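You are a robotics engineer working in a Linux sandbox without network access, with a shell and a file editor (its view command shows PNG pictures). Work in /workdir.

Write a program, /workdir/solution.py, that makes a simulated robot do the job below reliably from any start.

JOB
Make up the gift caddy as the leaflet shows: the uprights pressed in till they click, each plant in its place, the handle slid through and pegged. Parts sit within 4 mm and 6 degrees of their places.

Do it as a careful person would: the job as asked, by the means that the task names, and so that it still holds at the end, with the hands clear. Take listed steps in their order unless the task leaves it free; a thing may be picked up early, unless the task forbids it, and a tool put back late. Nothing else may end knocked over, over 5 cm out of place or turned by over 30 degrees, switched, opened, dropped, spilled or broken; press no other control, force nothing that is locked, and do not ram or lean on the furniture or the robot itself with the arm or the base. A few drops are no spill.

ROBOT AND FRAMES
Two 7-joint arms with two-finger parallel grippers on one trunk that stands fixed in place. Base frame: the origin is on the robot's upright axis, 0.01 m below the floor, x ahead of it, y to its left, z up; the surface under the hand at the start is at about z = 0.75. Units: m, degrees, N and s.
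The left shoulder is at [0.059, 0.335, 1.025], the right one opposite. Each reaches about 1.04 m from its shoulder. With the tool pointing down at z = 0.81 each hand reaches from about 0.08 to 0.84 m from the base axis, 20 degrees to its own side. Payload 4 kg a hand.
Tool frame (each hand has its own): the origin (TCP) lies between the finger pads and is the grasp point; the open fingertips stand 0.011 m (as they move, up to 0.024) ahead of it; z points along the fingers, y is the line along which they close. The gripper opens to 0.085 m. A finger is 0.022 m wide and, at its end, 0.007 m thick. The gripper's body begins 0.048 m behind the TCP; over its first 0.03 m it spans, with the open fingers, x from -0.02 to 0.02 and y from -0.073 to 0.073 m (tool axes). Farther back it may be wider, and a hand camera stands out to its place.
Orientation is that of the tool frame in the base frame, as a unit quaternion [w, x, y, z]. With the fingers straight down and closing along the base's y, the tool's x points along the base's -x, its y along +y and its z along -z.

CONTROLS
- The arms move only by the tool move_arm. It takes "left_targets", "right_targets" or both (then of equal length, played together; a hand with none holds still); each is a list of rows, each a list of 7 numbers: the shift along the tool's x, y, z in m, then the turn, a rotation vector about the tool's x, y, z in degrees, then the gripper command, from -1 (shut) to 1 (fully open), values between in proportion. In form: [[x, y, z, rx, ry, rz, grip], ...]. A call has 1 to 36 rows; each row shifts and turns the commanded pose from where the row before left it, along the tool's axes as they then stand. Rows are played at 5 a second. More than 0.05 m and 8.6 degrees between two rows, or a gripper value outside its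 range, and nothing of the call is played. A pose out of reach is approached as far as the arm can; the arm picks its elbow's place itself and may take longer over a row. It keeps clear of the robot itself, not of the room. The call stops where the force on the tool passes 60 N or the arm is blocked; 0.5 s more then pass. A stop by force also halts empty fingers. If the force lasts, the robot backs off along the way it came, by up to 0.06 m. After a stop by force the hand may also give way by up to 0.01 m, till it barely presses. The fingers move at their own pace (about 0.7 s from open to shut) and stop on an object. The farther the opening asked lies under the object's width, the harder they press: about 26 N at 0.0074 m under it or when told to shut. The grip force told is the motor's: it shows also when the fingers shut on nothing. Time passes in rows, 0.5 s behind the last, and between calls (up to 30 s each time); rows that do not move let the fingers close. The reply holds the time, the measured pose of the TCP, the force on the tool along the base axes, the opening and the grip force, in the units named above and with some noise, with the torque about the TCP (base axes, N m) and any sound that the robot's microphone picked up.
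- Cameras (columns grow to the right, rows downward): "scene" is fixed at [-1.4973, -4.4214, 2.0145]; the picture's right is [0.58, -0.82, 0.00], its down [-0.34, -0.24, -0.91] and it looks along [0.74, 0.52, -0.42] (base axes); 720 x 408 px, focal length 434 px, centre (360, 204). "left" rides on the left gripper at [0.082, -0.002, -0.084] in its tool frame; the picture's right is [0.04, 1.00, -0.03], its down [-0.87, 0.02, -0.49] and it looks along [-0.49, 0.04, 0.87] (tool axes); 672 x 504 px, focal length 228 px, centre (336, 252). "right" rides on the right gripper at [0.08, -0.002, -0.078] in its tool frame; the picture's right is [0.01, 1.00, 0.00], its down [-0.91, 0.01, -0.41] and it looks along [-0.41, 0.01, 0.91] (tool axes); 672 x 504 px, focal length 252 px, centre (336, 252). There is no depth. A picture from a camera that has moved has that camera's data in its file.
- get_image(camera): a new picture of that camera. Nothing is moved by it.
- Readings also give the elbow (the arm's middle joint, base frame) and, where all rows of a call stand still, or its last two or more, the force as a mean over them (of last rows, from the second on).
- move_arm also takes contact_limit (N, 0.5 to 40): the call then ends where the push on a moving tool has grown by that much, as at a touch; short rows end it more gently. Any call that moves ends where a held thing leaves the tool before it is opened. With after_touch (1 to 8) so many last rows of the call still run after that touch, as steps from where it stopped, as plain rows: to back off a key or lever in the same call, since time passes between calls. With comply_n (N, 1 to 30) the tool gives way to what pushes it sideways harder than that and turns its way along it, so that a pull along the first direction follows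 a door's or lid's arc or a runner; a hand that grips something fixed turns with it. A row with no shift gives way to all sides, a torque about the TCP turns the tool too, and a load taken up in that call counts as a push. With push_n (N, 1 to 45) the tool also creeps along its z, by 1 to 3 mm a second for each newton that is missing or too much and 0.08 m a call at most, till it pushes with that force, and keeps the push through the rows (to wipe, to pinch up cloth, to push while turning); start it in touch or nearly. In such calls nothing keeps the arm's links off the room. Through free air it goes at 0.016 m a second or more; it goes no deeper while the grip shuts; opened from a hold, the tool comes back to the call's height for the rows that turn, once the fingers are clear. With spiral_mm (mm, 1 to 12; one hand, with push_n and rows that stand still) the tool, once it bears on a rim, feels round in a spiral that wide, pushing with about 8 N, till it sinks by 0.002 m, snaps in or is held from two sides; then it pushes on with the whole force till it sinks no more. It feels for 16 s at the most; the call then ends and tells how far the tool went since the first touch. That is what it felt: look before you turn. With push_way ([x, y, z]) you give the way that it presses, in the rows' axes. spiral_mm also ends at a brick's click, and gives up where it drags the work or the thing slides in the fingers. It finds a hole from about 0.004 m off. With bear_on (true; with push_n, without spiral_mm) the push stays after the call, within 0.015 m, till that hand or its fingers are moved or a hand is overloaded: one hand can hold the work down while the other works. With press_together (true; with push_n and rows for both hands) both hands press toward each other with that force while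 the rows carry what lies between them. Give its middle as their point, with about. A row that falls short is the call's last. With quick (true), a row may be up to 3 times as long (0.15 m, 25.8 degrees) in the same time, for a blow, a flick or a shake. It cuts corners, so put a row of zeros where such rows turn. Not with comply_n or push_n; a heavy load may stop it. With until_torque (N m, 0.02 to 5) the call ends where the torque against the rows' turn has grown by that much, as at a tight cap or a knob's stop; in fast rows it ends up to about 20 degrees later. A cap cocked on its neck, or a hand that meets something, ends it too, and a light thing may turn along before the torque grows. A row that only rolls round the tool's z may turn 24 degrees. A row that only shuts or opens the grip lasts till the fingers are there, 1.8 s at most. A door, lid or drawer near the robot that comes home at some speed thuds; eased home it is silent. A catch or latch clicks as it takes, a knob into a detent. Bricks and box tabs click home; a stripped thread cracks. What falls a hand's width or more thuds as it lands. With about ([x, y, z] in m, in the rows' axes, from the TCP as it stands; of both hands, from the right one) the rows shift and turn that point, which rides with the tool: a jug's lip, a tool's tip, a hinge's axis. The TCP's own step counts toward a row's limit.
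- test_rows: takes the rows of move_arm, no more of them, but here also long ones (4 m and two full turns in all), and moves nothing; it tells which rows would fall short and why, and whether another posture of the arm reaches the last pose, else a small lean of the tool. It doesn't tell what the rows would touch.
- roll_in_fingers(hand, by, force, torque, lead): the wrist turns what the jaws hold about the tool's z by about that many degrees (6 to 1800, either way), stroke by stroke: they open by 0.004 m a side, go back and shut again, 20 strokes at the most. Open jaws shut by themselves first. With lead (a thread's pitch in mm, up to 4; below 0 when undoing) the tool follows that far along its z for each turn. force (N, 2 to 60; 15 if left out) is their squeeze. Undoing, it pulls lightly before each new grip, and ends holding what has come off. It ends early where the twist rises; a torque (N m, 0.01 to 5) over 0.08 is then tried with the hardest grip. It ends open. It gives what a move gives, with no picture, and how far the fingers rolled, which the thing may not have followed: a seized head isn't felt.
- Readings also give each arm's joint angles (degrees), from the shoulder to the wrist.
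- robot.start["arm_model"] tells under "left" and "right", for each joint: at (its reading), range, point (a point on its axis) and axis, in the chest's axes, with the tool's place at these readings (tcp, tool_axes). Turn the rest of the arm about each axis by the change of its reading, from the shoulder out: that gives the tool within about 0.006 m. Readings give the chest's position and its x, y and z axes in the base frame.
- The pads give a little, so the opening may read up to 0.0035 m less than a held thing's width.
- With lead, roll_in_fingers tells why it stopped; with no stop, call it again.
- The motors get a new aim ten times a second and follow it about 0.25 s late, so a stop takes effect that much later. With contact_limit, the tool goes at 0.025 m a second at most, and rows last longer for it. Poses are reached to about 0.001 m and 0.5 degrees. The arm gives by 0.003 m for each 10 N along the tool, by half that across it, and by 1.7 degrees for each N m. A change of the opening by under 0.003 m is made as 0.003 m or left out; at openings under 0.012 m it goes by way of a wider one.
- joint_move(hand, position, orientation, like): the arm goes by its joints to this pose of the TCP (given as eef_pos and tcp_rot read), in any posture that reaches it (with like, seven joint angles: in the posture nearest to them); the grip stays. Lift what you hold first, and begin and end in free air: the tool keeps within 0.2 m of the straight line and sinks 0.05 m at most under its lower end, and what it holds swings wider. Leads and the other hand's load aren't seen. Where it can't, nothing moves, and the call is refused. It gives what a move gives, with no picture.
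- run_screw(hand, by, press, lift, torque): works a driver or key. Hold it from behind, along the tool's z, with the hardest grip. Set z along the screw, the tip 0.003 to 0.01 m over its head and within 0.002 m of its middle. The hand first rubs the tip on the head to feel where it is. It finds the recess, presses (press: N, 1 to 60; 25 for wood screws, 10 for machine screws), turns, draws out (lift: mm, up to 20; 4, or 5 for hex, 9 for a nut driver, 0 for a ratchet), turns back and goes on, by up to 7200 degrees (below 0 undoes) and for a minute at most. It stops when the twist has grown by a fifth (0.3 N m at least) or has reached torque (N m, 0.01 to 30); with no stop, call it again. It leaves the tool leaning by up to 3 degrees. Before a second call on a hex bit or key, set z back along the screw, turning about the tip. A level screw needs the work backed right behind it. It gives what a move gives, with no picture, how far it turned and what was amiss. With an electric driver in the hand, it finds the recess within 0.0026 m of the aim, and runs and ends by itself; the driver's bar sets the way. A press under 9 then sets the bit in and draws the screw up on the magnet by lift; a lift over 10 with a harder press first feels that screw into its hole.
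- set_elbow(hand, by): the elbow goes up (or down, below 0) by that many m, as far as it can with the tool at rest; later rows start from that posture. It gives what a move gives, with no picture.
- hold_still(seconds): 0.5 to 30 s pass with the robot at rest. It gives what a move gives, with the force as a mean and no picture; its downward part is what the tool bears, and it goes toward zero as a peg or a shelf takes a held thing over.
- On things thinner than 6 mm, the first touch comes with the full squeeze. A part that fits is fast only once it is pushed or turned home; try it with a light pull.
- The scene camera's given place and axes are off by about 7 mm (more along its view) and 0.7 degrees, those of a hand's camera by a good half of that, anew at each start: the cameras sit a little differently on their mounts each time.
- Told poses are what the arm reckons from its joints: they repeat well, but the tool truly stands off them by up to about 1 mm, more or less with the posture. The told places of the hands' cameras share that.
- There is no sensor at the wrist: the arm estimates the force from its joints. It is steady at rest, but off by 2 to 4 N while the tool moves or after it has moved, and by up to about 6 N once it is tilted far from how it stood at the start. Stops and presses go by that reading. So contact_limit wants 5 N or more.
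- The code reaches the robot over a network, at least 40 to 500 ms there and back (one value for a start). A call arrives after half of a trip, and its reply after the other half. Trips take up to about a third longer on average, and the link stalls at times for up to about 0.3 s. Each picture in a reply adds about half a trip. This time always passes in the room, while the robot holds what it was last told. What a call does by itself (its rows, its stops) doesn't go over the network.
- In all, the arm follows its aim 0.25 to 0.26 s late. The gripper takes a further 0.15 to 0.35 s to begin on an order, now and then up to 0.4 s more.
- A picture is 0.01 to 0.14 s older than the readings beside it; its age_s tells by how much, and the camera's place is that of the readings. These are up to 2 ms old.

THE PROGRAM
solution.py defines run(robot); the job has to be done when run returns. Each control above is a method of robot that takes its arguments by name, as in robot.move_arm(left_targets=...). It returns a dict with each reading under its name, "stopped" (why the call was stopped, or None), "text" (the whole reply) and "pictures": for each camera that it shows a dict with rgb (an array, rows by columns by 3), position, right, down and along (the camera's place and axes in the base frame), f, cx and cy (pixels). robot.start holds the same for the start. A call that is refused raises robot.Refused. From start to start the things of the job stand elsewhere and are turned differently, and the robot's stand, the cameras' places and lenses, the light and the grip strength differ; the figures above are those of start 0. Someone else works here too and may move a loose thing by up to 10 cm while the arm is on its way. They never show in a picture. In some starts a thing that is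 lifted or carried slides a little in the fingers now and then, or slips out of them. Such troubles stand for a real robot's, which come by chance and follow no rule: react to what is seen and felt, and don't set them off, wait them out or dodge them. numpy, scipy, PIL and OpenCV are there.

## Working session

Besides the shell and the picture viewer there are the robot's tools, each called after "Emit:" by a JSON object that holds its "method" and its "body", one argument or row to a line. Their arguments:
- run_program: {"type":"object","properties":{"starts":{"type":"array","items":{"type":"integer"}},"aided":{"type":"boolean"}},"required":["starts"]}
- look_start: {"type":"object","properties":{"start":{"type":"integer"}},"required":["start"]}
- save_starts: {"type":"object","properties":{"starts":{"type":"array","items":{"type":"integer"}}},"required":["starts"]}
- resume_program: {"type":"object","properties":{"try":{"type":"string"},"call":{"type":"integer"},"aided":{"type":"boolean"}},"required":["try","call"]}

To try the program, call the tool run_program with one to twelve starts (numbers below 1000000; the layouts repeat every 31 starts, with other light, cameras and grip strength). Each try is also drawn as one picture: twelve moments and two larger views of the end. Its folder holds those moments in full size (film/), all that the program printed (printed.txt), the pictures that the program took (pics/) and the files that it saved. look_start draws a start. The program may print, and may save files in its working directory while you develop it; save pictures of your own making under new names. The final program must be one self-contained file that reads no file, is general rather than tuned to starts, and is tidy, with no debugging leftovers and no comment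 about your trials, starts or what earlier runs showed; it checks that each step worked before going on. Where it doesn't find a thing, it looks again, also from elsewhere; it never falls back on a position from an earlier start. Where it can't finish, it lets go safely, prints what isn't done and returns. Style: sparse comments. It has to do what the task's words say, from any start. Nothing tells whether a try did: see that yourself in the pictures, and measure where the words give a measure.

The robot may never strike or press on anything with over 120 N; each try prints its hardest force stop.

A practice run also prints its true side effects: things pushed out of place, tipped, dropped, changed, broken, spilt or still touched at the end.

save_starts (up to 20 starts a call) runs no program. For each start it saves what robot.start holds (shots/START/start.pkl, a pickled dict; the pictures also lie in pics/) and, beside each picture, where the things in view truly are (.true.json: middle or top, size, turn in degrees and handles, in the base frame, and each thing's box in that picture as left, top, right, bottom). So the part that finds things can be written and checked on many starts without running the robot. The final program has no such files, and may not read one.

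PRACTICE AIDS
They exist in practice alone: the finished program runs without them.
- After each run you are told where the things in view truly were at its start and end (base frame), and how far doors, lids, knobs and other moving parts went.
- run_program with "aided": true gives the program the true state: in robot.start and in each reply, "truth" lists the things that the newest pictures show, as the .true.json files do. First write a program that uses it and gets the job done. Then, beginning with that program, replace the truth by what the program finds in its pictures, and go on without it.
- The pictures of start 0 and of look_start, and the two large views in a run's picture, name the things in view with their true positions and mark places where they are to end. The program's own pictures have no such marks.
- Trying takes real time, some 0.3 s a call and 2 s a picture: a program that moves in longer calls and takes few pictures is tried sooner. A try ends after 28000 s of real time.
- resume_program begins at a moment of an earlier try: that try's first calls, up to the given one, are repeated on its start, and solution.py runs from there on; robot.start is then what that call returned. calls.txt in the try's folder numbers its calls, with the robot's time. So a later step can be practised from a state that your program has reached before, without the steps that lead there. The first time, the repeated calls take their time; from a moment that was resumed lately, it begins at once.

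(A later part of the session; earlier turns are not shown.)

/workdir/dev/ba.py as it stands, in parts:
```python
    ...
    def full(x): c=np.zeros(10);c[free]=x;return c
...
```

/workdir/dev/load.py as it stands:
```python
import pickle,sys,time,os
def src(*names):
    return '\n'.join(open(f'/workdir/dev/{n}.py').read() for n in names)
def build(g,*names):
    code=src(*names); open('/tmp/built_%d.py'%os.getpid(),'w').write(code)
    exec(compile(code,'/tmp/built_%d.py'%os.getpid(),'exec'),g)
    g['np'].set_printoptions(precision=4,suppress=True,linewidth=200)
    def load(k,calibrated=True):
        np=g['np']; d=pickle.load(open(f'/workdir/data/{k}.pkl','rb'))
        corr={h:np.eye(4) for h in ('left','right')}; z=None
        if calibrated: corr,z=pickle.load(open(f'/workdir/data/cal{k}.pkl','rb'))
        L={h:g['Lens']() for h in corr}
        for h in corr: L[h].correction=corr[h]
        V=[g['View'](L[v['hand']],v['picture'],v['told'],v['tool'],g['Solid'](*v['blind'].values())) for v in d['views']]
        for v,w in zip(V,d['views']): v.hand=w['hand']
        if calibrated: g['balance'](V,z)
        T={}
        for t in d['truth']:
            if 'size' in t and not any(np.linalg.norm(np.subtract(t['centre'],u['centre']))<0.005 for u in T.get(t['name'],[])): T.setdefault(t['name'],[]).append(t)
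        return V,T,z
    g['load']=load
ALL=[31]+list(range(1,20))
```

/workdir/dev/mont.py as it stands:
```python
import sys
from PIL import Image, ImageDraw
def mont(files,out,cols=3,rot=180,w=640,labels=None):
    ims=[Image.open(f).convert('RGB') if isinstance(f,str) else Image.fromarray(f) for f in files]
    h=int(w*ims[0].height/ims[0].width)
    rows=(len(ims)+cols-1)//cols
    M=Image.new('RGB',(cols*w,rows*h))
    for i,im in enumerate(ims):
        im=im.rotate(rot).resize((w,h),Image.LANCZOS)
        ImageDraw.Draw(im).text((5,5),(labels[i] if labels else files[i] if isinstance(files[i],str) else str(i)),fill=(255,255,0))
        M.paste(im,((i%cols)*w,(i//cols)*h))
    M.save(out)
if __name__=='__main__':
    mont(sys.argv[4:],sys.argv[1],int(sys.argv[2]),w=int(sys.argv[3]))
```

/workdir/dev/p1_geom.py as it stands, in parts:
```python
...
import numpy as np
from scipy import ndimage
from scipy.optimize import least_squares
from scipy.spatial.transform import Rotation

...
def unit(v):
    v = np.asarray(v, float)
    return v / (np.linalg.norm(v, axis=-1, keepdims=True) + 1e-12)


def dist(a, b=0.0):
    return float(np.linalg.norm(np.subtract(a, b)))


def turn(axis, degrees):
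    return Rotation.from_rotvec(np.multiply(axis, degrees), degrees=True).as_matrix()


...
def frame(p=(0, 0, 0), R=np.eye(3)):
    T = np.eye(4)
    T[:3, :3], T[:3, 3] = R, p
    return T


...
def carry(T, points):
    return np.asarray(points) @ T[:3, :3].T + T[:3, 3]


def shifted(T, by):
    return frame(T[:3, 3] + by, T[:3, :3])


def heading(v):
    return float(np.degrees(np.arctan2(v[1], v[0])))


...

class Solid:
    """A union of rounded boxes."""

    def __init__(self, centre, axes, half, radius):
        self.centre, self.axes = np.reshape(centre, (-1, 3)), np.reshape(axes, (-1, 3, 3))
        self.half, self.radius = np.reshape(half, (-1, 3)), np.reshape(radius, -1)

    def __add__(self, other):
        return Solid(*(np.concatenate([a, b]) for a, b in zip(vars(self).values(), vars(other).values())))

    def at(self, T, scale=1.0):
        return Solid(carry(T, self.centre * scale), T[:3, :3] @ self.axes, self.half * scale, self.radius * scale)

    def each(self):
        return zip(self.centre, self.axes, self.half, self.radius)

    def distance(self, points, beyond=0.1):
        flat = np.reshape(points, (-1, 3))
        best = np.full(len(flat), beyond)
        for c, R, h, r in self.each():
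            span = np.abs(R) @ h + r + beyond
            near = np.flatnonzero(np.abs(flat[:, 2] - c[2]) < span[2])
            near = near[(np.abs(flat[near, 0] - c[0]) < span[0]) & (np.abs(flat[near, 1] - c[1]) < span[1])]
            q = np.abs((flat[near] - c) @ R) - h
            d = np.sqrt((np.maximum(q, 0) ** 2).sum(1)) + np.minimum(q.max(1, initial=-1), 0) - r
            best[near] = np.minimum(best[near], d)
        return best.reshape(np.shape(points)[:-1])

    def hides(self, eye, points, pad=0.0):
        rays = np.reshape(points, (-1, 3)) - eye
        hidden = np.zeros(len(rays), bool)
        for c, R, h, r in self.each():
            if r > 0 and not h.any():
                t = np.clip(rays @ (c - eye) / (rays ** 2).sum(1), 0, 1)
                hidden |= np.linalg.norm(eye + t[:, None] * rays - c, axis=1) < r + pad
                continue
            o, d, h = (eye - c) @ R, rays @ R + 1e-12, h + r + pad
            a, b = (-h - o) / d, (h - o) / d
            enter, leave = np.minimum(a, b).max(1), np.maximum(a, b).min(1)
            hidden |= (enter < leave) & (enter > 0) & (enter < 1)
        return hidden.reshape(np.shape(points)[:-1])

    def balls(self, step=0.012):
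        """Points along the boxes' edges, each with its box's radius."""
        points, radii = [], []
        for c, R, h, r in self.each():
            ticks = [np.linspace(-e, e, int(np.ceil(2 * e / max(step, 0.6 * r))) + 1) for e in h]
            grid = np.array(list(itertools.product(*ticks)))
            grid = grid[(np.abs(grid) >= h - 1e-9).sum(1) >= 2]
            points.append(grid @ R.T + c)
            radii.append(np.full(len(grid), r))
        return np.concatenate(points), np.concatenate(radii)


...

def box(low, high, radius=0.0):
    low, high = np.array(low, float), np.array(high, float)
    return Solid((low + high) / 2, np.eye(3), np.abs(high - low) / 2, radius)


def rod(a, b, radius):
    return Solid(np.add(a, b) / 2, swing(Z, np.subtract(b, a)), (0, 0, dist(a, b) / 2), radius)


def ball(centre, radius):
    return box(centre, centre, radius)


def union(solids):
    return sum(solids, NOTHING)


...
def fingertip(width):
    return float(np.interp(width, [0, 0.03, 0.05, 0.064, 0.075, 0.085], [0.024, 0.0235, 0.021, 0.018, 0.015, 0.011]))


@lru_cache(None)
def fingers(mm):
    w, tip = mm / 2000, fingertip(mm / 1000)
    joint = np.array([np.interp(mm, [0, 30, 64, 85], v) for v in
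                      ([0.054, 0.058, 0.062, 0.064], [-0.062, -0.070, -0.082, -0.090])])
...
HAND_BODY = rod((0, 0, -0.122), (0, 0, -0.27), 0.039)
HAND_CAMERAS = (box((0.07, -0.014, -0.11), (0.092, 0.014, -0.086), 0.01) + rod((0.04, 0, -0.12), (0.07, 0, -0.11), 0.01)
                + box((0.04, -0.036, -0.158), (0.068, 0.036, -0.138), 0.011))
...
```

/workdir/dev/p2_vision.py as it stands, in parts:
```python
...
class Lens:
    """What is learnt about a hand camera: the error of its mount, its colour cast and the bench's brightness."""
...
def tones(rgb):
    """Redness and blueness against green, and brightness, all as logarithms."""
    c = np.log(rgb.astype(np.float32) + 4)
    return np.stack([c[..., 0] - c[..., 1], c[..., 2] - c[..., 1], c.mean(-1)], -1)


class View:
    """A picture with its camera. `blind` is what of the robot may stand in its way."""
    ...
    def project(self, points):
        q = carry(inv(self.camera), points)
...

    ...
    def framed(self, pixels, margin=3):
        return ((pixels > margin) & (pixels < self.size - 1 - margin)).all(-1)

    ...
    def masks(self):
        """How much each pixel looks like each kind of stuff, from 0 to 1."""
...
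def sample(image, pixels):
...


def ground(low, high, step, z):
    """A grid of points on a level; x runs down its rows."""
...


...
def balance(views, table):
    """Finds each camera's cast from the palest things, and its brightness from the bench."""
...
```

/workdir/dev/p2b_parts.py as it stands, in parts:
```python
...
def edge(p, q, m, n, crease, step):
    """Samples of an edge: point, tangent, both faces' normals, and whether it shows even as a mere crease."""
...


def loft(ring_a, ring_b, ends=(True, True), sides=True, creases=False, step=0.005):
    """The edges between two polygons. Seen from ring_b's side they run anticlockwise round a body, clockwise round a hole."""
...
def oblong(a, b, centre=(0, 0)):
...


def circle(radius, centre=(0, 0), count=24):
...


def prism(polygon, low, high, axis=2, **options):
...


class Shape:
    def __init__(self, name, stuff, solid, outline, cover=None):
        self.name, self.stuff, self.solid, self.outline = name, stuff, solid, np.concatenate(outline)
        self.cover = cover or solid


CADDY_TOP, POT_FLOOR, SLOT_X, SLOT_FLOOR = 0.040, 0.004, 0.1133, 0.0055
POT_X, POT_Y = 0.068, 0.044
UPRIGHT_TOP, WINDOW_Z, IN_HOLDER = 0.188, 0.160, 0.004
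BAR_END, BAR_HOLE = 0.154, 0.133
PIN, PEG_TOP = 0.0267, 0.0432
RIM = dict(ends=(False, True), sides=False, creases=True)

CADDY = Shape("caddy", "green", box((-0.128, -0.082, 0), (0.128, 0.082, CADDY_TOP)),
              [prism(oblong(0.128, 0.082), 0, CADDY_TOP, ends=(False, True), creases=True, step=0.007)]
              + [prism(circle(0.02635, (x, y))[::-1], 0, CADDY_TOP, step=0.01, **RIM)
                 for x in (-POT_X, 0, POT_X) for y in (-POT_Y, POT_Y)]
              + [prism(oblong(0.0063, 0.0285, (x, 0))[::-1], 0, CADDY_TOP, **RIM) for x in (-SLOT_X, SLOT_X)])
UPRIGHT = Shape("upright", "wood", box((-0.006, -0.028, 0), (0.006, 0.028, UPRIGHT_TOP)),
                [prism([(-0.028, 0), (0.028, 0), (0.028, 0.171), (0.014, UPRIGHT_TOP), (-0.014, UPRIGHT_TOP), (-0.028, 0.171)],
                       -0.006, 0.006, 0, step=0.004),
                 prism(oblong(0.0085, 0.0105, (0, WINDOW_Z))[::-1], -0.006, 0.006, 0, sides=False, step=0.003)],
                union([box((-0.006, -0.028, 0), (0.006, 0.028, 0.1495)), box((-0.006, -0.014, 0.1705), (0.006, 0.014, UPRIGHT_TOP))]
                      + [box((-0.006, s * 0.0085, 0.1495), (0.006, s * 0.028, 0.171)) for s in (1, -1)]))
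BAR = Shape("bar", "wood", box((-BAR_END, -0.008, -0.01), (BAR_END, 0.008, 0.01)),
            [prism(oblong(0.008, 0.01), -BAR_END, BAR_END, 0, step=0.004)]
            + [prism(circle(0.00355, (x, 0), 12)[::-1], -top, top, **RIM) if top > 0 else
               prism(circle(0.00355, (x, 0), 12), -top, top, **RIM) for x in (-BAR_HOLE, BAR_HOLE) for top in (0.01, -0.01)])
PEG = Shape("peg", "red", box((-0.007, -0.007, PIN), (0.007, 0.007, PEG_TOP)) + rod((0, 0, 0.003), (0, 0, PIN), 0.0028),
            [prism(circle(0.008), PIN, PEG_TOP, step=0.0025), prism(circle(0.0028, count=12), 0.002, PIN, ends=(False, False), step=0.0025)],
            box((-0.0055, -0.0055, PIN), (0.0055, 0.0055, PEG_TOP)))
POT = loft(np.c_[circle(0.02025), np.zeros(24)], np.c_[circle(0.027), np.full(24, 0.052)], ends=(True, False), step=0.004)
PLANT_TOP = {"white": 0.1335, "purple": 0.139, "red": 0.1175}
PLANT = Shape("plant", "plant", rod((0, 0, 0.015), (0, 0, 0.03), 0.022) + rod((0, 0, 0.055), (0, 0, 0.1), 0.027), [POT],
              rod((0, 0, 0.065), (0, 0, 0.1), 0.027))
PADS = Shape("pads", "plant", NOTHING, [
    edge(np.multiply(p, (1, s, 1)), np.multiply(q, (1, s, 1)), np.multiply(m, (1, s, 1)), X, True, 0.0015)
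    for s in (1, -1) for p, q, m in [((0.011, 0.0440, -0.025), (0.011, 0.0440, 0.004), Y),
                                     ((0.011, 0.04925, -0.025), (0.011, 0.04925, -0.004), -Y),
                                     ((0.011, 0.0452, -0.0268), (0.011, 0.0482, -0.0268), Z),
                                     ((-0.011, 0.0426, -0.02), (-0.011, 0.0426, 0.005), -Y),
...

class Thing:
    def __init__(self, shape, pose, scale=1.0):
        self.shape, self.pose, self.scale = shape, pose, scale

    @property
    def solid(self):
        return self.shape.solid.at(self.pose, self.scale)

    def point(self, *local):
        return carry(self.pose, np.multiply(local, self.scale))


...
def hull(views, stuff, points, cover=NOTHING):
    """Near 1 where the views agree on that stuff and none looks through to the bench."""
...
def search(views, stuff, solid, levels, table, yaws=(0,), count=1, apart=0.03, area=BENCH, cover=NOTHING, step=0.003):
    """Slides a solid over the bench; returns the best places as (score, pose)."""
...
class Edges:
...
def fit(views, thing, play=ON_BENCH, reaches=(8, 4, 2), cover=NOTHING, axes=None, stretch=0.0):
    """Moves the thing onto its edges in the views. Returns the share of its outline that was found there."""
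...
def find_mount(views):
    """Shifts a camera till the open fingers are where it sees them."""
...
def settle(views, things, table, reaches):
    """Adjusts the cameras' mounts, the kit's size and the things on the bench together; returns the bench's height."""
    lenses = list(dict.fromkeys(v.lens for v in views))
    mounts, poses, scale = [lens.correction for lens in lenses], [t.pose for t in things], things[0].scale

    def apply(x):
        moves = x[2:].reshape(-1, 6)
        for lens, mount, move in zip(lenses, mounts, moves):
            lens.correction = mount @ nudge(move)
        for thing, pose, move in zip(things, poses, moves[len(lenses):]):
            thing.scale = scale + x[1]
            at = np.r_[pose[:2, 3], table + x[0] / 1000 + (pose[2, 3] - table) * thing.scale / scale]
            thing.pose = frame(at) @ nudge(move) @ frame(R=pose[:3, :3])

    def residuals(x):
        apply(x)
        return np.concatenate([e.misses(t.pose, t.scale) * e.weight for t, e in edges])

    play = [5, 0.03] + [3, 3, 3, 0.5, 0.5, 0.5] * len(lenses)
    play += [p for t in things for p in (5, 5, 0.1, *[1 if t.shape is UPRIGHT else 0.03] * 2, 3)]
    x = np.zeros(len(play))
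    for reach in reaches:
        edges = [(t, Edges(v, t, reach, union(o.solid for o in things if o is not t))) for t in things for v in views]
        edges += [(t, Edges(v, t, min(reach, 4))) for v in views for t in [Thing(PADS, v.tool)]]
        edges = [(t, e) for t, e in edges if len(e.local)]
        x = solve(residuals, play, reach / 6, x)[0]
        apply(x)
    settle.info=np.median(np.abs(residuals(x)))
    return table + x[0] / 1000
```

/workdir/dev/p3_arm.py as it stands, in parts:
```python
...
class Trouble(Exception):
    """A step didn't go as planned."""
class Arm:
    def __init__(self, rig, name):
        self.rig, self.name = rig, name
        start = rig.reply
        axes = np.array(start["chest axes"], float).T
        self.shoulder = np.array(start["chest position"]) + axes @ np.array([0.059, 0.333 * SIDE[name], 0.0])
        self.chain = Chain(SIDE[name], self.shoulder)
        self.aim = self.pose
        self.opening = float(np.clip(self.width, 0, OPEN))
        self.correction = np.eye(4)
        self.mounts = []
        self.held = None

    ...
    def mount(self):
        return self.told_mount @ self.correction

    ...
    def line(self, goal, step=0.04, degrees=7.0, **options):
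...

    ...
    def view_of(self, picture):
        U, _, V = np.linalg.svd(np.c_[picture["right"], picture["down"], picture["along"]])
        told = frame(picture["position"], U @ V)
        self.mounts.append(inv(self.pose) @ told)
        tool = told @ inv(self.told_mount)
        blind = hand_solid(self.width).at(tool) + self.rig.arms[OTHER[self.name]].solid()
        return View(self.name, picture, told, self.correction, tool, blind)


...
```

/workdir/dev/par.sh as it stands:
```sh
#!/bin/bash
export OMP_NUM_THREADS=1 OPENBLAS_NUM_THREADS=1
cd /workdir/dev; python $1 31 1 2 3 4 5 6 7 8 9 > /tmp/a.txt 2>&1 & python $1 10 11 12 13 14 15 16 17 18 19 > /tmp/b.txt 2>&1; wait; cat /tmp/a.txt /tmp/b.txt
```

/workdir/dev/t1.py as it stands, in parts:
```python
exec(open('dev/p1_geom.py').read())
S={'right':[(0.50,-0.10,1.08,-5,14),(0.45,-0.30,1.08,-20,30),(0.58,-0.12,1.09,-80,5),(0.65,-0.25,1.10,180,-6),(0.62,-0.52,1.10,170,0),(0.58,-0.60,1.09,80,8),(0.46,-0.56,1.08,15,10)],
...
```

```bash
cd /workdir/dev && python - <<'E'
import re
s=open('p1_geom.py').read()
s=s.replace('''from scipy import ndimage
from scipy.optimize import least_squares
''','''from scipy.sparse.csgraph import dijkstra
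''')
a=s.index('class Solid:'); b=s.index('def box(')
s=s[:a]+'''class Solid:
    """A union of rounded boxes and of drums (cylinders about their z)."""

    def __init__(self, centre, axes, half, radius, drum=None):
        self.centre, self.axes = np.reshape(centre, (-1, 3)), np.reshape(axes, (-1, 3, 3))
        self.half, self.radius = np.reshape(half, (-1, 3)), np.reshape(radius, -1)
        self.drum = np.zeros(len(self.radius), bool) if drum is None else np.reshape(drum, -1)

    def __add__(self, other):
        return Solid(*(np.concatenate([a, b]) for a, b in zip(vars(self).values(), vars(other).values())))

    def at(self, T, scale=1.0):
        return Solid(carry(T, self.centre * scale), T[:3, :3] @ self.axes, self.half * scale, self.radius * scale, self.drum)

    def each(self):
        return zip(*vars(self).values())

    def distance(self, points, beyond=0.1):
        flat = np.reshape(points, (-1, 3))
        best = np.full(len(flat), beyond)
        for c, R, h, r, drum in self.each():
            span = np.abs(R) @ h + r + beyond
            near = np.flatnonzero(np.abs(flat[:, 2] - c[2]) < span[2])
            near = near[(np.abs(flat[near, 0] - c[0]) < span[0]) & (np.abs(flat[near, 1] - c[1]) < span[1])]
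            q = np.abs((flat[near] - c) @ R)
            q = np.c_[np.hypot(q[:, 0], q[:, 1]), q[:, 2]] - h[1:] if drum else q - h
            d = np.sqrt((np.maximum(q, 0) ** 2).sum(1)) + np.minimum(q.max(1, initial=-1), 0) - r
            best[near] = np.minimum(best[near], d)
        return best.reshape(np.shape(points)[:-1])

    def hides(self, eye, points, pad=0.0):
        rays = np.reshape(points, (-1, 3)) - eye
        hidden = np.zeros(len(rays), bool)
        for c, R, h, r, drum in self.each():
            o, d = (eye - c) @ R, rays @ R + 1e-12
            a, b = (-h - r - pad - o) / d, (h + r + pad - o) / d
            enter, leave = np.minimum(a, b).max(1), np.maximum(a, b).min(1)
            hit = (enter < leave) & (enter > 0) & (enter < 1)
            if drum or not h[:2].any():
                t = np.clip(-(d[:, :2] @ o[:2]) / (d[:, :2] ** 2).sum(1), enter, np.minimum(leave, 1))
                hit &= np.linalg.norm(o[:2] + t[:, None] * d[:, :2], axis=1) < h[0] + r + pad
            hidden |= hit
        return hidden.reshape(np.shape(points)[:-1])

    def balls(self, step=0.012):
        """Points along the edges, each with its part's radius."""
        points, radii = [], []
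        for c, R, h, r, drum in self.each():
            ticks = [np.linspace(-e, e, int(np.ceil(2 * e / max(step, 0.6 * r))) + 1) for e in h]
            grid = np.array(list(itertools.product(*ticks)))
            grid = grid[(np.abs(grid) >= h - 1e-9).sum(1) >= 2]
            if drum:
                grid[:, :2] = unit(grid[:, :2]) * h[0]
            points.append(grid @ R.T + c)
            radii.append(np.full(len(grid), r))
        return np.concatenate(points), np.concatenate(radii)


NOTHING = Solid([], [], [], [])


'''+s[b:]
s=s.replace('''def ball(centre, radius):
    return box(centre, centre, radius)
''','''def drum(radius, low, high):
    return Solid((0, 0, (low + high) / 2), np.eye(3), (radius, radius, (high - low) / 2), 0.0, True)
''')
s=s.replace('''@lru_cache(None)
def hand_balls(mm):
    return (fingers(mm) + HAND_BODY + HAND_CAMERAS).balls()
''','''@lru_cache(None)
def hand_balls(mm):
    return (fingers(mm) + HAND_BODY + HAND_CAMERAS + rod((0, 0, -0.3), (0, 0, -0.32), 0.056)).balls()
''')
open('p1_geom.py','w').write(s)

s=open('p2b_parts.py').read()
a=s.index('class Shape:'); b=s.index('class Thing:')
s=s[:a]+'''class Shape:
    """`cover` is what of the solid is surely opaque, `core` are points well inside it, `turns` leave it the same."""

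    def __init__(self, name, stuff, solid, outline, cover=None, core=(), turns=(np.eye(3),), grips=()):
        self.name, self.stuff, self.solid, self.outline = name, stuff, solid, np.concatenate(outline)
        self.cover, self.core, self.turns, self.grips = cover or solid, np.array(core), [frame(R=R) for R in turns], grips


class Grip:
    """The pads close along `across` on `spot`, and their tips reach `past` it. The tool leans about that line."""

    def __init__(self, spot, across, towards, lean, width, past, cost=0.0):
        self.spot, self.lean, self.width, self.past = np.array(spot), lean, width, past
        self.axes = turn(across, lean) @ np.c_[np.cross(across, towards), across, towards]
        self.cost = cost + abs(lean) / 60

    def pose(self, scale):
        """The tool in the thing's frame."""
        return frame(self.spot * scale + (self.past - fingertip(self.width * scale)) * self.axes[:, 2], self.axes)


def corner(depth, lean):
    """How far a leaning fingertip may reach if its corner is to stay within `depth`."""
    return (depth - 0.011 * abs(np.sin(np.radians(lean)))) / np.cos(np.radians(lean))


def leans(*sizes):
    return sorted({s * size for size in sizes for s in (1, -1)})


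def spins(count):
    return [turn(Z, k * 360 / count) for k in range(count)]


CADDY_TOP, POT_FLOOR, SLOT_X, SLOT_FLOOR = 0.040, 0.004, 0.1133, 0.0055
POT_X, POT_Y = 0.068, 0.044
UPRIGHT_TOP, WINDOW_Z, IN_HOLDER = 0.188, 0.160, 0.004
BAR_END, BAR_HOLE = 0.154, 0.133
PIN, PEG_TOP = 0.0267, 0.0432
RIM = dict(ends=(False, True), sides=False, creases=True)

CADDY = Shape(
    "caddy", "green", box((-0.128, -0.082, 0), (0.128, 0.082, CADDY_TOP)),
    [prism(oblong(0.128, 0.082), 0, CADDY_TOP, ends=(False, True), creases=True, step=0.007)]
    + [prism(circle(0.02635, (x, y))[::-1], 0, CADDY_TOP, step=0.01, **RIM) for x in (-POT_X, 0, POT_X) for y in (-POT_Y, POT_Y)]
    + [prism(oblong(0.0063, 0.0285, (x, 0))[::-1], 0, CADDY_TOP, **RIM) for x in (-SLOT_X, SLOT_X)],
    core=list(itertools.product((-0.12, -0.1, -0.034, 0.034, 0.1, 0.12), (-0.074, 0.074), (0.037,))))
UPRIGHT = Shape(
    "upright", "wood", box((-0.006, -0.028, 0), (0.006, 0.028, 0.171)) + box((-0.006, -0.019, 0.171), (0.006, 0.019, UPRIGHT_TOP)),
    [prism([(-0.028, 0), (0.028, 0), (0.028, 0.171), (0.014, UPRIGHT_TOP), (-0.014, UPRIGHT_TOP), (-0.028, 0.171)],
           -0.006, 0.006, 0, step=0.004),
     prism(oblong(0.0085, 0.0105, (0, WINDOW_Z))[::-1], -0.006, 0.006, 0, sides=False, step=0.003)],
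    union([box((-0.006, -0.028, 0), (0.006, 0.028, 0.1495)), box((-0.006, -0.014, 0.1705), (0.006, 0.014, UPRIGHT_TOP))]
          + [box((-0.006, s * 0.0085, 0.1495), (0.006, s * 0.028, 0.171)) for s in (1, -1)]),
    list(itertools.product((0,), (-0.018, 0.018), np.arange(0.05, 0.18, 0.02))), spins(2),
    [Grip((0, 0, 0.168), X, -Z, lean, 0.012, 0.024) for lean in leans(0, 12, 24, 36, 50)]
    + [Grip((0, 0, 0.156), Y, -Z, lean, 0.056, 0.016 if abs(lean) < 40 else 0.007, 0.4) for lean in leans(0, 12, 24, 36, 50, 65)])
BAR = Shape(
    "handle", "wood", box((-BAR_END, -0.008, -0.01), (BAR_END, 0.008, 0.01)),
    [prism(oblong(0.008, 0.01), -BAR_END, BAR_END, 0, step=0.004)]
    + [prism(circle(0.00355, (x, 0), 12)[::s], -s * 0.01, -s * 0.01 * -1, **RIM) for x in (-BAR_HOLE, BAR_HOLE) for s in ()]
    + [prism(circle(0.00355, (x, 0), 12)[::-s], -s * 0.01, s * 0.01, **RIM) for x in (-BAR_HOLE, BAR_HOLE) for s in (1, -1)],
    None, np.outer(np.linspace(-0.145, 0.145, 16), X), spins(2) + [turn(X, 180), turn(Y, 180)],
    [Grip((-0.141, 0, 0), s * across, towards, lean, width, corner(depth, lean), cost)
     for across, towards, width, depth, cost in ((Y, -Z, 0.016, 0.007, 0.0), (Z, Y, 0.02, 0.0055, 1.0))
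     for s in (1, -1) for lean in leans(0, 12, 24, 36)])
PEG = Shape(
    "peg", "red", drum(0.008, PIN, PEG_TOP) + drum(0.0028, 0, PIN),
    [prism(circle(0.008), PIN, PEG_TOP, step=0.0025), prism(circle(0.0028, count=12), 0.002, PIN, ends=(False, False), step=0.0025)],
    drum(0.0075, PIN, PEG_TOP), np.c_[circle(0.003, count=4), np.full(4, 0.035)], spins(24),
    [Grip((x, 0, 0.035), Y, -Z, lean, 0.016, 0.006, abs(x) * 50) for x in (-0.003, 0, 0.003) for lean in leans(0, 12, 24, 45)])
POT = loft(np.c_[circle(0.02025), np.zeros(24)], np.c_[circle(0.027), np.full(24, 0.052)], ends=(True, False), step=0.004)
WHITE, PURPLE, RED = PLANTS = [
    Shape(name, "plant", drum(0.023, 0, 0.03) + drum(0.028, 0.03, top), [POT], drum(0.027, 0.055, top - 0.01),
          [(x, y, z) for x, y in circle(0.008, count=3) for z in (0.05, 0.065, 0.08)], spins(24),
          [Grip((0, 0, top - 0.034), Y, -Z, lean, 0.053, 0.02) for lean in leans(0, 12, 24, 36, 50)])
    for name, top in (("white heather", 0.1335), ("purple heather", 0.139), ("red cyclamen", 0.1175))]
PADS = Shape("pads", "plant", NOTHING, [
    edge(np.multiply(p, (1, s, 1)), np.multiply(q, (1, s, 1)), np.multiply(m, (1, s, 1)), X, True, 0.0015)
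    for s in (1, -1) for p, q, m in [((0.011, 0.0440, -0.025), (0.011, 0.0440, 0.004), Y),
                                     ((0.011, 0.04925, -0.025), (0.011, 0.04925, -0.004), -Y),
                                     ((0.011, 0.0452, -0.0268), (0.011, 0.0482, -0.0268), Z),
                                     ((-0.011, 0.0426, -0.02), (-0.011, 0.0426, 0.005), -Y),
                                     ((-0.006, 0.0426, 0.0104), (0.006, 0.0426, 0.0104), Z)]])
LEAN = turn(Y, 29.5)
SHEET = prism(oblong(0.21, 0.146, (0, 0.146)), 0, 0.002, 0, step=0.01)
SHEET[:, :12] = (SHEET[:, :12].reshape(-1, 3) @ LEAN.T).reshape(-1, 12)
LEAFLET = Shape("leaflet", "paper", box((0, -0.213, -0.004), (0.006, 0.213, 0.298)).at(frame(R=LEAN)), [SHEET], NOTHING + rod(-Z, -2 * Z, 0))


'''+s[b:]
s=s.replace('''    + [prism(circle(0.00355, (x, 0), 12)[::s], -s * 0.01, -s * 0.01 * -1, **RIM) for x in (-BAR_HOLE, BAR_HOLE) for s in ()]
''','').replace(', [SHEET], NOTHING + rod(-Z, -2 * Z, 0))',', [SHEET], NOTHING)')
s=s.replace("    settle.info=np.median(np.abs(residuals(x)))\n","")
open('p2b_parts.py','w').write(s)

s=open('p3_arm.py').read()
s=s.replace("self.correction = np.eye(4)","self.lens = Lens()").replace("self.told_mount @ self.correction","self.told_mount @ self.lens.correction")
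s=s.replace("View(self.name, picture, told, self.correction, tool, blind)","View(self.lens, picture, told, tool, blind)")
open('p3_arm.py','w').write(s)
E
cat > p4_scene.py <<'E'


# ---------------------------------------------------------------- the scene

class Seat:
    """A place in the caddy, in its frame; the front faces -y."""

    def __init__(self, step, shape, *at):
        self.step, self.shape, self.at, self.filled = step, shape, np.array(at), False


def leaflet_steps():
    bar = SLOT_FLOOR + WINDOW_Z
    return ([Seat(2, UPRIGHT, x, 0, SLOT_FLOOR) for x in (-SLOT_X, SLOT_X)]
            + [Seat(3, plant, k * POT_X, POT_Y, POT_FLOOR) for k, plant in zip((-1, 0, 1), (WHITE, RED, PURPLE))]
            + [Seat(4, plant, k * POT_X, -POT_Y, POT_FLOOR) for k, plant in zip((-1, 0, 1), (PURPLE, RED, WHITE))]
            + [Seat(5, BAR, 0, 0, bar)]
            + [Seat(6, PEG, x, 0, bar + 0.01 - PIN) for x in (-BAR_HOLE, BAR_HOLE)])


def solid_of(things, *but):
    return union(t.solid for t in things if t not in but)


def share(views, thing, stuff, cover):
    """How much of the thing's core looks like that stuff, and how many sightings that rests on."""
    points, yes, seen = carry(thing.pose, thing.shape.core * thing.scale), 0.0, 1e-6
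    for view in views:
        pixels = view.project(points)
        open_ = sample(view.clear, pixels) * ~cover.hides(view.eye, points, 0.004)
        yes, seen = yes + (open_ * sample(view.masks[stuff], pixels)).sum(), seen + open_.sum()
    return yes / seen, seen / len(points)


def plant_kind(views, plant, cover):
    def tone(z):
        points = carry(plant.pose, np.c_[np.r_[circle(0.004, count=6), circle(0.01, count=12)], np.full(18, z)] * plant.scale)
        seen = [(tones(sample(v.smooth, v.project(points))) - v.lens.cast)[
            (sample(v.clear, v.project(points)) > 0.9) & ~cover.hides(v.eye, points)] for v in views]
        return np.median(np.concatenate(seen + [np.zeros((1, 3))]), 0)

    leaves, crown = tone(0.075), tone(0.105)
    if crown[0] < 0.17:
        return WHITE
    return RED if crown[0] - crown[1] > 0.45 or crown[0] - leaves[0] > 0.5 else PURPLE


def lettering(views, caddy, side):
    """How busy one of the caddy's long walls looks; None if no view faces it."""
    x, z = np.meshgrid(np.arange(-0.08, 0.08, 0.001), np.arange(0.012, 0.03, 0.002))
    points = carry(caddy.pose, np.stack([x, np.full_like(x, side * 0.082), z], -1) * caddy.scale)
    busy = []
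    for view in views:
        pixels = view.project(points)
        good = (sample(view.clear, pixels) > 0.9) & (sample(cv2.blur(view.masks["plant"], (5, 5)), pixels) < 0.9)
        if dist(pixels[0, 80], pixels[-1, 80]) > 3.5 and (view.eye - points[0, 80]) @ caddy.pose[:3, 1] * side > 0 and good.mean() > 0.4:
            light = tones(sample(view.smooth, pixels))[..., 2]
            busy.append(np.median(np.abs(light - cv2.blur(light, (11, 1)))[good]))
    return max(busy, default=None)


class Scene:
    """What is known about the bench."""

    def __init__(self):
        self.table, self.scale = 0.745, 1.0
        self.caddy = self.leaflet = None
        self.loose, self.clutter, self.seats = [], NOTHING, leaflet_steps()

    def place(self, seat):
        return self.caddy.pose @ frame(seat.at * self.scale)

    def part(self, seat):
        return Thing(seat.shape, self.place(seat), self.scale)

    @property
    def fitted(self):
        return [self.part(seat) for seat in self.seats if seat.filled]

    def cover(self, *but):
        return union(t.shape.cover.at(t.pose, t.scale) for t in [self.caddy, *self.loose, *self.fitted] if t not in but)

    def obstacles(self, *but):
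        if self.caddy is None:
            return box((0.3, -1, 0), (1.2, 1, self.table + 0.22)) + box((0.86, -0.6, 0), (1.2, 0.3, self.table + 0.32))
        room = box((0.2, -2, 0), (2, 2, self.table)) + box((WALL + 0.06, -2, 0), (2, 2, 2))
        return room + self.clutter + solid_of([self.caddy, self.leaflet, *self.loose, *self.fitted], *but)

    def read(self, views):
        """Finds everything in views that cover the bench."""
        first = self.caddy is None
        if first:
            balance(views, self.table)
            for lens in dict.fromkeys(v.lens for v in views):
                find_mount([v for v in views if v.lens is lens])
        self.loose = []
        self.find_caddy(views, first)
        self.find_leaflet(views)
        self.find_wood(views)
        if first:
            self.table = settle(views, [self.caddy, *self.loose], self.table, (3, 2))
            self.scale = self.caddy.scale
        self.find_plants(views)
        self.find_pegs(views)
        self.find_clutter(views)

    def wanted(self, *shapes):
        return sum(seat.shape in shapes and not seat.filled for seat in self.seats)

    def find_caddy(self, views, first):
        if not first and fit(views, self.caddy, cover=self.cover(self.caddy)) > 0.6:
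            return
        _, pose = search(views, "green", CADDY.solid.at(frame(), self.scale), [0.037], self.table, range(0, 180, 4), step=0.004)[0]
        caddy = Thing(CADDY, pose, self.scale)
        if first:
            fit(views, caddy, (20, 20, 10, 0.03, 0.03, 10), (14, 8), stretch=0.05)
            self.table = settle(views, [caddy], caddy.pose[2, 3], (8, 4, 2))
            self.scale = caddy.scale
            front, back = (lettering(views, caddy, side) for side in (-1, 1))
            self.letters = front, back
            wrong_way = (back or 0.02) > (front or 0.02)
        else:
            wrong_way = pose[:3, 0] @ self.caddy.pose[:3, 0] < 0
        caddy.pose = caddy.pose @ frame(R=turn(Z, 180 * wrong_way))
        self.caddy, before = caddy, self.caddy
        if fit(views, caddy, reaches=(10, 5, 2), cover=self.cover(caddy)) < 0.5:
            self.caddy = before
            raise Trouble("the caddy isn't in sight")

    def find_leaflet(self, views):
        _, pose = search(views, "paper", box((0.005, -0.21, 0), (0.03, 0.21, 0.1)), [0.015], self.table, range(-45, 46, 3),
                         area=((0.6, -0.65), (1.05, 0.4)), step=0.004)[0]
        self.leaflet = Thing(LEAFLET, shifted(pose, 0.004 * Z))
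        self.leaflet.q = fit(views, self.leaflet, (20, 20, 1, 0.03, 1, 10), (20, 12, 6, 3, 2), self.cover(), pose, stretch=0.06)

    def keep(self, found, count, least, apart):
        """Takes the best of the (quality, thing) pairs that lie apart."""
        kept = []
        for quality, thing in sorted(found, key=lambda pair: -pair[0]):
            middle = thing.solid.centre[0]
            if quality > least and len(kept) < count and all(dist(middle, k.solid.centre[0]) > apart for k in kept):
                kept.append(thing)
                thing.q = quality
        self.loose += kept
        return kept

    def find_wood(self, views):
        s, cover, found = self.scale, self.cover(), []
        for _, pose in search(views, "wood", UPRIGHT.solid.at(frame(), s), [0.045, 0.09, 0.13, 0.17], self.table,
                              range(0, 180, 8), 5, 0.02, cover=cover) * bool(self.wanted(UPRIGHT)):
            for yaw in range(0, 180, 30):
                upright = Thing(UPRIGHT, shifted(pose, IN_HOLDER * s * Z) @ frame(R=turn(Z, yaw)), s)
                found.append((fit(views, upright, (20, 20, 0.2, 1, 1, 15), (10, 6, 3, 2), cover), upright))
                if found[-1][0] > 0.6 or solid_of(self.fitted).distance(upright.point(0, 0, 0.1)) < 0.01:
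                    break
        self.keep([(q, u) for q, u in found if solid_of(self.fitted).distance(u.point(0, 0, 0.1)) > 0.01], self.wanted(UPRIGHT), 0.5, 0.03)
        cover, found = self.cover(), []
        for _, pose in search(views, "wood", BAR.solid.at(frame(0.01 * s * Z), s), [0.016], self.table, range(0, 180, 2),
                              2, 0.05, cover=cover) * bool(self.wanted(BAR)):
            for roll, height in ((0, 0.01), (90, 0.008)):
                bar = Thing(BAR, shifted(pose, height * s * Z) @ frame(R=turn(X, roll)), s)
                found.append((fit(views, bar, cover=cover), bar))
        self.keep(found, self.wanted(BAR), 0.55, 0)

    def find_plants(self, views):
        cover = self.cover() + self.leaflet.solid
        found = search(views, "plant", RED.solid.at(frame(), self.scale), [0.02, 0.05, 0.085], self.table, count=8, apart=0.045, cover=cover)
        self.scores = [round(f[0], 2) for f in found]
        plants = self.keep([(score, Thing(PURPLE, pose, self.scale)) for score, pose in found
                            if self.caddy.solid.distance(pose[:3, 3]) > 0.01], self.wanted(*PLANTS), 0.42, 0.045)
        for plant in plants:
            fit(views, plant, (5, 5, 0.1, 0.03, 0.03, 0), (4, 3, 2), self.cover(plant))
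            plant.shape = plant_kind(views, plant, self.cover(plant))

    def find_pegs(self, views):
        cover, found = self.cover() + self.leaflet.solid, []
        for score, pose in search(views, "red", PEG.solid.at(frame(), self.scale), [0.035 * self.scale], self.table, count=6,
                                  apart=0.02, area=(BENCH[0], (0.95, 0.42)), cover=cover, step=0.002):
            peg = Thing(PEG, pose, self.scale)
            if score > 0.25 and self.obstacles().distance(peg.point(0, 0, 0.035)) > 0.004:
                found.append((score * fit(views, peg, (5, 5, 0.1, 0.03, 0.03, 0), (4, 3, 2), cover), peg))
        self.pegs = sorted(round(f[0], 2) for f in found)
        self.keep(found, self.wanted(PEG), 0.2, 0.016)

    def find_clutter(self, views):
        """Boxes round the wooden things that are no part of the job."""
        self.clutter, known = NOTHING, solid_of([self.caddy, *self.loose, *self.fitted])
        for low, top in ((0.012, 0.029), (0.04, 0.06)):
            grid = ground(*BENCH, 0.005, self.table + low)
            taken = (hull(views, "wood", grid, known) > 0.45) & (known.distance(grid) > 0.008)
            count, labels = cv2.connectedComponents(cv2.morphologyEx(taken.astype(np.uint8), cv2.MORPH_OPEN, np.ones((3, 3))))
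            for label in range(1, count):
                centre, size, yaw = cv2.minAreaRect(grid[labels == label][:, :2].astype(np.float32))
                self.clutter += Solid((*centre, self.table + top / 2), turn(Z, yaw), np.r_[np.add(size, 0.006), top] / 2, 0.0)
E
cat > t_scene.py <<'E'
from load import *
build(globals(),'p1_geom','p2_vision','p2b_parts','p3_arm','p4_scene')
cv2.setNumThreads(1)
NAME={'upright':'handle upright','handle':'handle bar','peg':'handle peg','caddy':'plant caddy','white heather':'mini heather','purple heather':'mini heather','red cyclamen':'mini cyclamen'}
for k in ([int(a) for a in sys.argv[1:]] or ALL):
    V,T,z=load(k,False); t0=time.time(); S=Scene(); S.read(V); out=[str(k)]
    worst={}
    for th in [S.caddy]+S.loose:
        p=th.pose[:3,3]; t=min(T[NAME[th.shape.name]],key=lambda t:dist(t['centre'][:2],p[:2])); e=dist(t['centre'][:2],p[:2])*1000
        if 'heather' in th.shape.name and (t['size'][2]/S.scale<.1363)!=(th.shape is WHITE): out.append('COLOUR')
        if th.shape in (CADDY,BAR,UPRIGHT) and abs((heading(th.pose[:,0])-t['yaw']+90)%180-90)>2: out.append('YAW')
        if th.shape is BAR and abs(th.pose[2,2])<.9: out.append('ROLL')
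        worst.setdefault(th.shape.stuff,[]).append((e,getattr(th,'q',1)))
    out+=['%s %d %.1f q%.2f'%(n,len(v),max(e for e,q in v),min(q for e,q in v)) for n,v in worst.items()]
    out+=['L %.2f'%S.leaflet.q,S.scores[5:7],S.pegs,['%.3f'%l if l else l for l in S.letters],'yaw %.0f'%heading(S.caddy.pose[:,0]),len(S.clutter.radius)]
    print(*out,'%.0fs'%(time.time()-t0),flush=True)
    pickle.dump(dict(table=S.table,scale=S.scale,things=[(t.shape.name,t.pose,t.scale) for t in [S.caddy,S.leaflet]+S.loose],clutter=list(vars(S.clutter).values())),open(f'/workdir/data/scene{k}.pkl','wb'))
E
./par.sh t_scene.py
```

```text
31 green 1 0.5 q1.00 wood 3 0.7 q0.69 plant 6 2.2 q0.58 red 2 0.8 q0.56 L 0.94 [0.58, 0.17] [np.float64(0.56), np.float64(0.6)] [None, '0.033'] yaw -84 11 23s
1 green 1 0.4 q1.00 wood 3 0.5 q0.71 plant 6 1.9 q0.60 red 2 0.4 q0.68 L 0.91 [0.6, 0.13] [np.float64(0.68), np.float64(0.74)] ['0.016', '0.030'] yaw -93 8 21s
2 green 1 0.5 q1.00 wood 3 2.0 q0.62 plant 6 2.2 q0.62 red 2 0.3 q0.50 L 0.63 [0.62, 0.18] [np.float64(0.5), np.float64(0.58)] ['0.022', '0.018'] yaw 161 8 21s
3 green 1 0.4 q1.00 wood 3 1.0 q0.68 plant 6 0.7 q0.72 red 2 0.3 q0.69 L 0.90 [0.72, 0.17] [np.float64(0.69), np.float64(0.77)] [None, '0.045'] yaw -91 8 21s
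4 green 1 1.1 q1.00 wood 3 2.2 q0.64 plant 6 3.6 q0.70 red 2 0.9 q0.66 L 0.91 [0.7, 0.14] [np.float64(0.66), np.float64(0.71)] ['0.021', '0.025'] yaw -117 10 21s
5 green 1 1.0 q1.00 wood 3 1.9 q0.69 plant 6 2.3 q0.72 red 2 1.9 q0.62 L 0.85 [0.72, 0.24] [np.float64(0.62), np.float64(0.64)] ['0.017', '0.030'] yaw -94 7 21s
6 green 1 0.7 q1.00 wood 2 1.0 q0.77 plant 6 1.2 q0.74 red 2 1.2 q0.69 L 0.86 [0.74, 0.19] [np.float64(0.69), np.float64(0.74)] ['0.018', '0.032'] yaw -46 6 19s
7 green 1 0.2 q1.00 wood 3 1.6 q0.72 plant 6 1.2 q0.65 red 2 1.0 q0.65 L 0.81 [0.65, 0.29] [np.float64(0.65), np.float64(0.74)] [None, '0.033'] yaw -91 7 22s
8 green 1 0.5 q1.00 wood 3 0.7 q0.74 plant 6 1.2 q0.66 red 2 0.9 q0.53 L 0.93 [0.66, 0.18] [np.float64(0.53), np.float64(0.54)] ['0.020', '0.021'] yaw -83 9 22s
9 green 1 1.4 q1.00 wood 3 1.8 q0.73 plant 6 4.0 q0.57 red 2 1.1 q0.61 L 0.44 [0.57, 0.27] [np.float64(0.61), np.float64(0.63)] [None, '0.040'] yaw -86 10 22s
10 green 1 1.6 q1.00 wood 3 2.5 q0.69 plant 6 2.1 q0.60 red 2 1.9 q0.68 L 0.85 [0.6, 0.19] [np.float64(0.68), np.float64(0.7)] [None, '0.036'] yaw -84 9 24s
11 green 1 1.6 q1.00 wood 3 1.7 q0.66 plant 6 2.8 q0.69 red 2 1.7 q0.49 L 0.78 [0.69, 0.36] [np.float64(0.49), np.float64(0.5)] ['0.012', '0.014'] yaw -83 8 21s
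12 green 1 1.3 q1.00 wood 3 1.1 q0.68 plant 6 1.6 q0.69 red 2 1.3 q0.72 L 0.89 [0.69, 0.12] [np.float64(0.72), np.float64(0.76)] ['0.033', '0.040'] yaw -164 9 21s
13 green 1 1.3 q1.00 wood 3 1.3 q0.66 plant 6 1.9 q0.65 red 2 1.0 q0.54 L 0.93 [0.65, 0.24] [np.float64(0.54), np.float64(0.62)] ['0.016', '0.050'] yaw -113 8 21s
14 green 1 1.8 q1.00 wood 3 1.9 q0.73 plant 6 1.9 q0.63 red 2 1.6 q0.53 L 0.29 [0.63, 0.35] [np.float64(0.53), np.float64(0.55)] ['0.016', '0.025'] yaw -72 7 20s
15 green 1 0.8 q1.00 wood 3 1.5 q0.71 plant 6 2.6 q0.63 red 2 0.8 q0.53 L 0.84 [0.63, 0.12] [np.float64(0.53), np.float64(0.57)] ['0.015', '0.028'] yaw -102 7 21s
16 green 1 0.6 q1.00 wood 3 0.6 q0.74 plant 6 2.0 q0.68 red 2 1.0 q0.61 L 0.94 [0.68, 0.3] [np.float64(0.61), np.float64(0.67)] ['0.021', '0.038'] yaw -102 7 21s
17 green 1 1.1 q1.00 wood 3 1.0 q0.74 plant 6 2.0 q0.66 red 2 0.9 q0.67 L 0.89 [0.66, 0.2] [np.float64(0.67), np.float64(0.7)] ['0.029', '0.035'] yaw -177 11 22s
18 green 1 1.2 q1.00 wood 3 0.7 q0.65 plant 6 1.4 q0.71 red 2 1.1 q0.51 L 0.93 [0.71, 0.31] [np.float64(0.51), np.float64(0.63)] ['0.024', '0.026'] yaw -78 8 22s
19 green 1 0.4 q1.00 wood 3 0.5 q0.66 plant 6 1.8 q0.70 red 2 0.7 q0.58 L 0.89 [0.7, 0.23] [np.float64(0.58), np.float64(0.61)] ['0.016', '0.031'] yaw -65 10 22s
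```

```bash
cd /workdir/dev && cat > draw.py <<'E'
def load_scene(k):
    d=pickle.load(open(f'/workdir/data/scene{k}.pkl','rb')); S=Scene(); S.table,S.scale=d['table'],d['scale']
    shapes={s.name:s for s in [CADDY,LEAFLET,UPRIGHT,BAR,PEG,*PLANTS]}
    th=[Thing(shapes[n],p,s) for n,p,s in d['things']]; S.caddy,S.leaflet,S.loose=th[0],th[1],th[2:]; S.clutter=Solid(*d['clutter']); return S
def overlay(view,things,solid=None,zoom=1):
    im=cv2.resize(view.rgb,None,fx=zoom,fy=zoom,interpolation=cv2.INTER_CUBIC)
    def dot(P,c):
        for u,v in view.project(P):
            if view.framed(np.array([u,v])): im[int((v+.5)*zoom),int((u+.5)*zoom)]=c
    for t in things:
        o=t.shape.outline; P=carry(t.pose,o[:,:3]*t.scale); s=unit(view.eye-P)
        f=np.stack([((o[:,k:k+3]@t.pose[:3,:3].T)*s).sum(1) for k in (6,9)])
        dot(P[(f.max(0)>0)&((f.min(0)<0)|(o[:,12]>0))],(255,0,255))
    if solid is not None and len(solid.radius): dot(solid.balls(0.004)[0],(255,255,0))
    return im
E
cat > /tmp/t.py <<'E'
import sys; sys.path.insert(0,'/workdir/dev')
from load import *
from mont import mont
build(globals(),'p1_geom','p2_vision','p2b_parts','p3_arm','p4_scene','draw')
ims=[]
for k in (6,9,14):
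    V,T,z=load(k); S=load_scene(k)
    for i in (0,6,12): ims.append(overlay(V[i],[S.caddy,S.leaflet]+S.loose,S.clutter))
mont(ims,'/tmp/m.png',3,w=672)
rows=[]
for k in ALL:
    V,T,z=load(k); S=load_scene(k); c=S.caddy; row=[]
    for side in (-1,1):
        x,zz=np.meshgrid(np.arange(-0.128,0.128,0.001)*-side,np.arange(0.04,0.0,-0.001))
        P=carry(c.pose,np.stack([x,np.full_like(x,side*.082),zz],-1)*c.scale)
        sc=[dist(v.project(P)[0,128],v.project(P)[-1,128])*((v.eye-P[0,128])@c.pose[:3,1]*side>0)*(sample(v.clear,v.project(P)).mean()>.7) for v in V]
        for i in np.argsort(sc)[::-1][:3]: row.append(sample(V[i].rgb,V[i].project(P))*(sc[i]>0))
    rows.append(np.pad(np.concatenate(row,1),((0,4),(0,0),(0,0))))
cv2.imwrite('/tmp/w.png',np.concatenate(rows)[...,::-1].astype(np.uint8))
E
python /tmp/t.py
```

```text
(no output)
```

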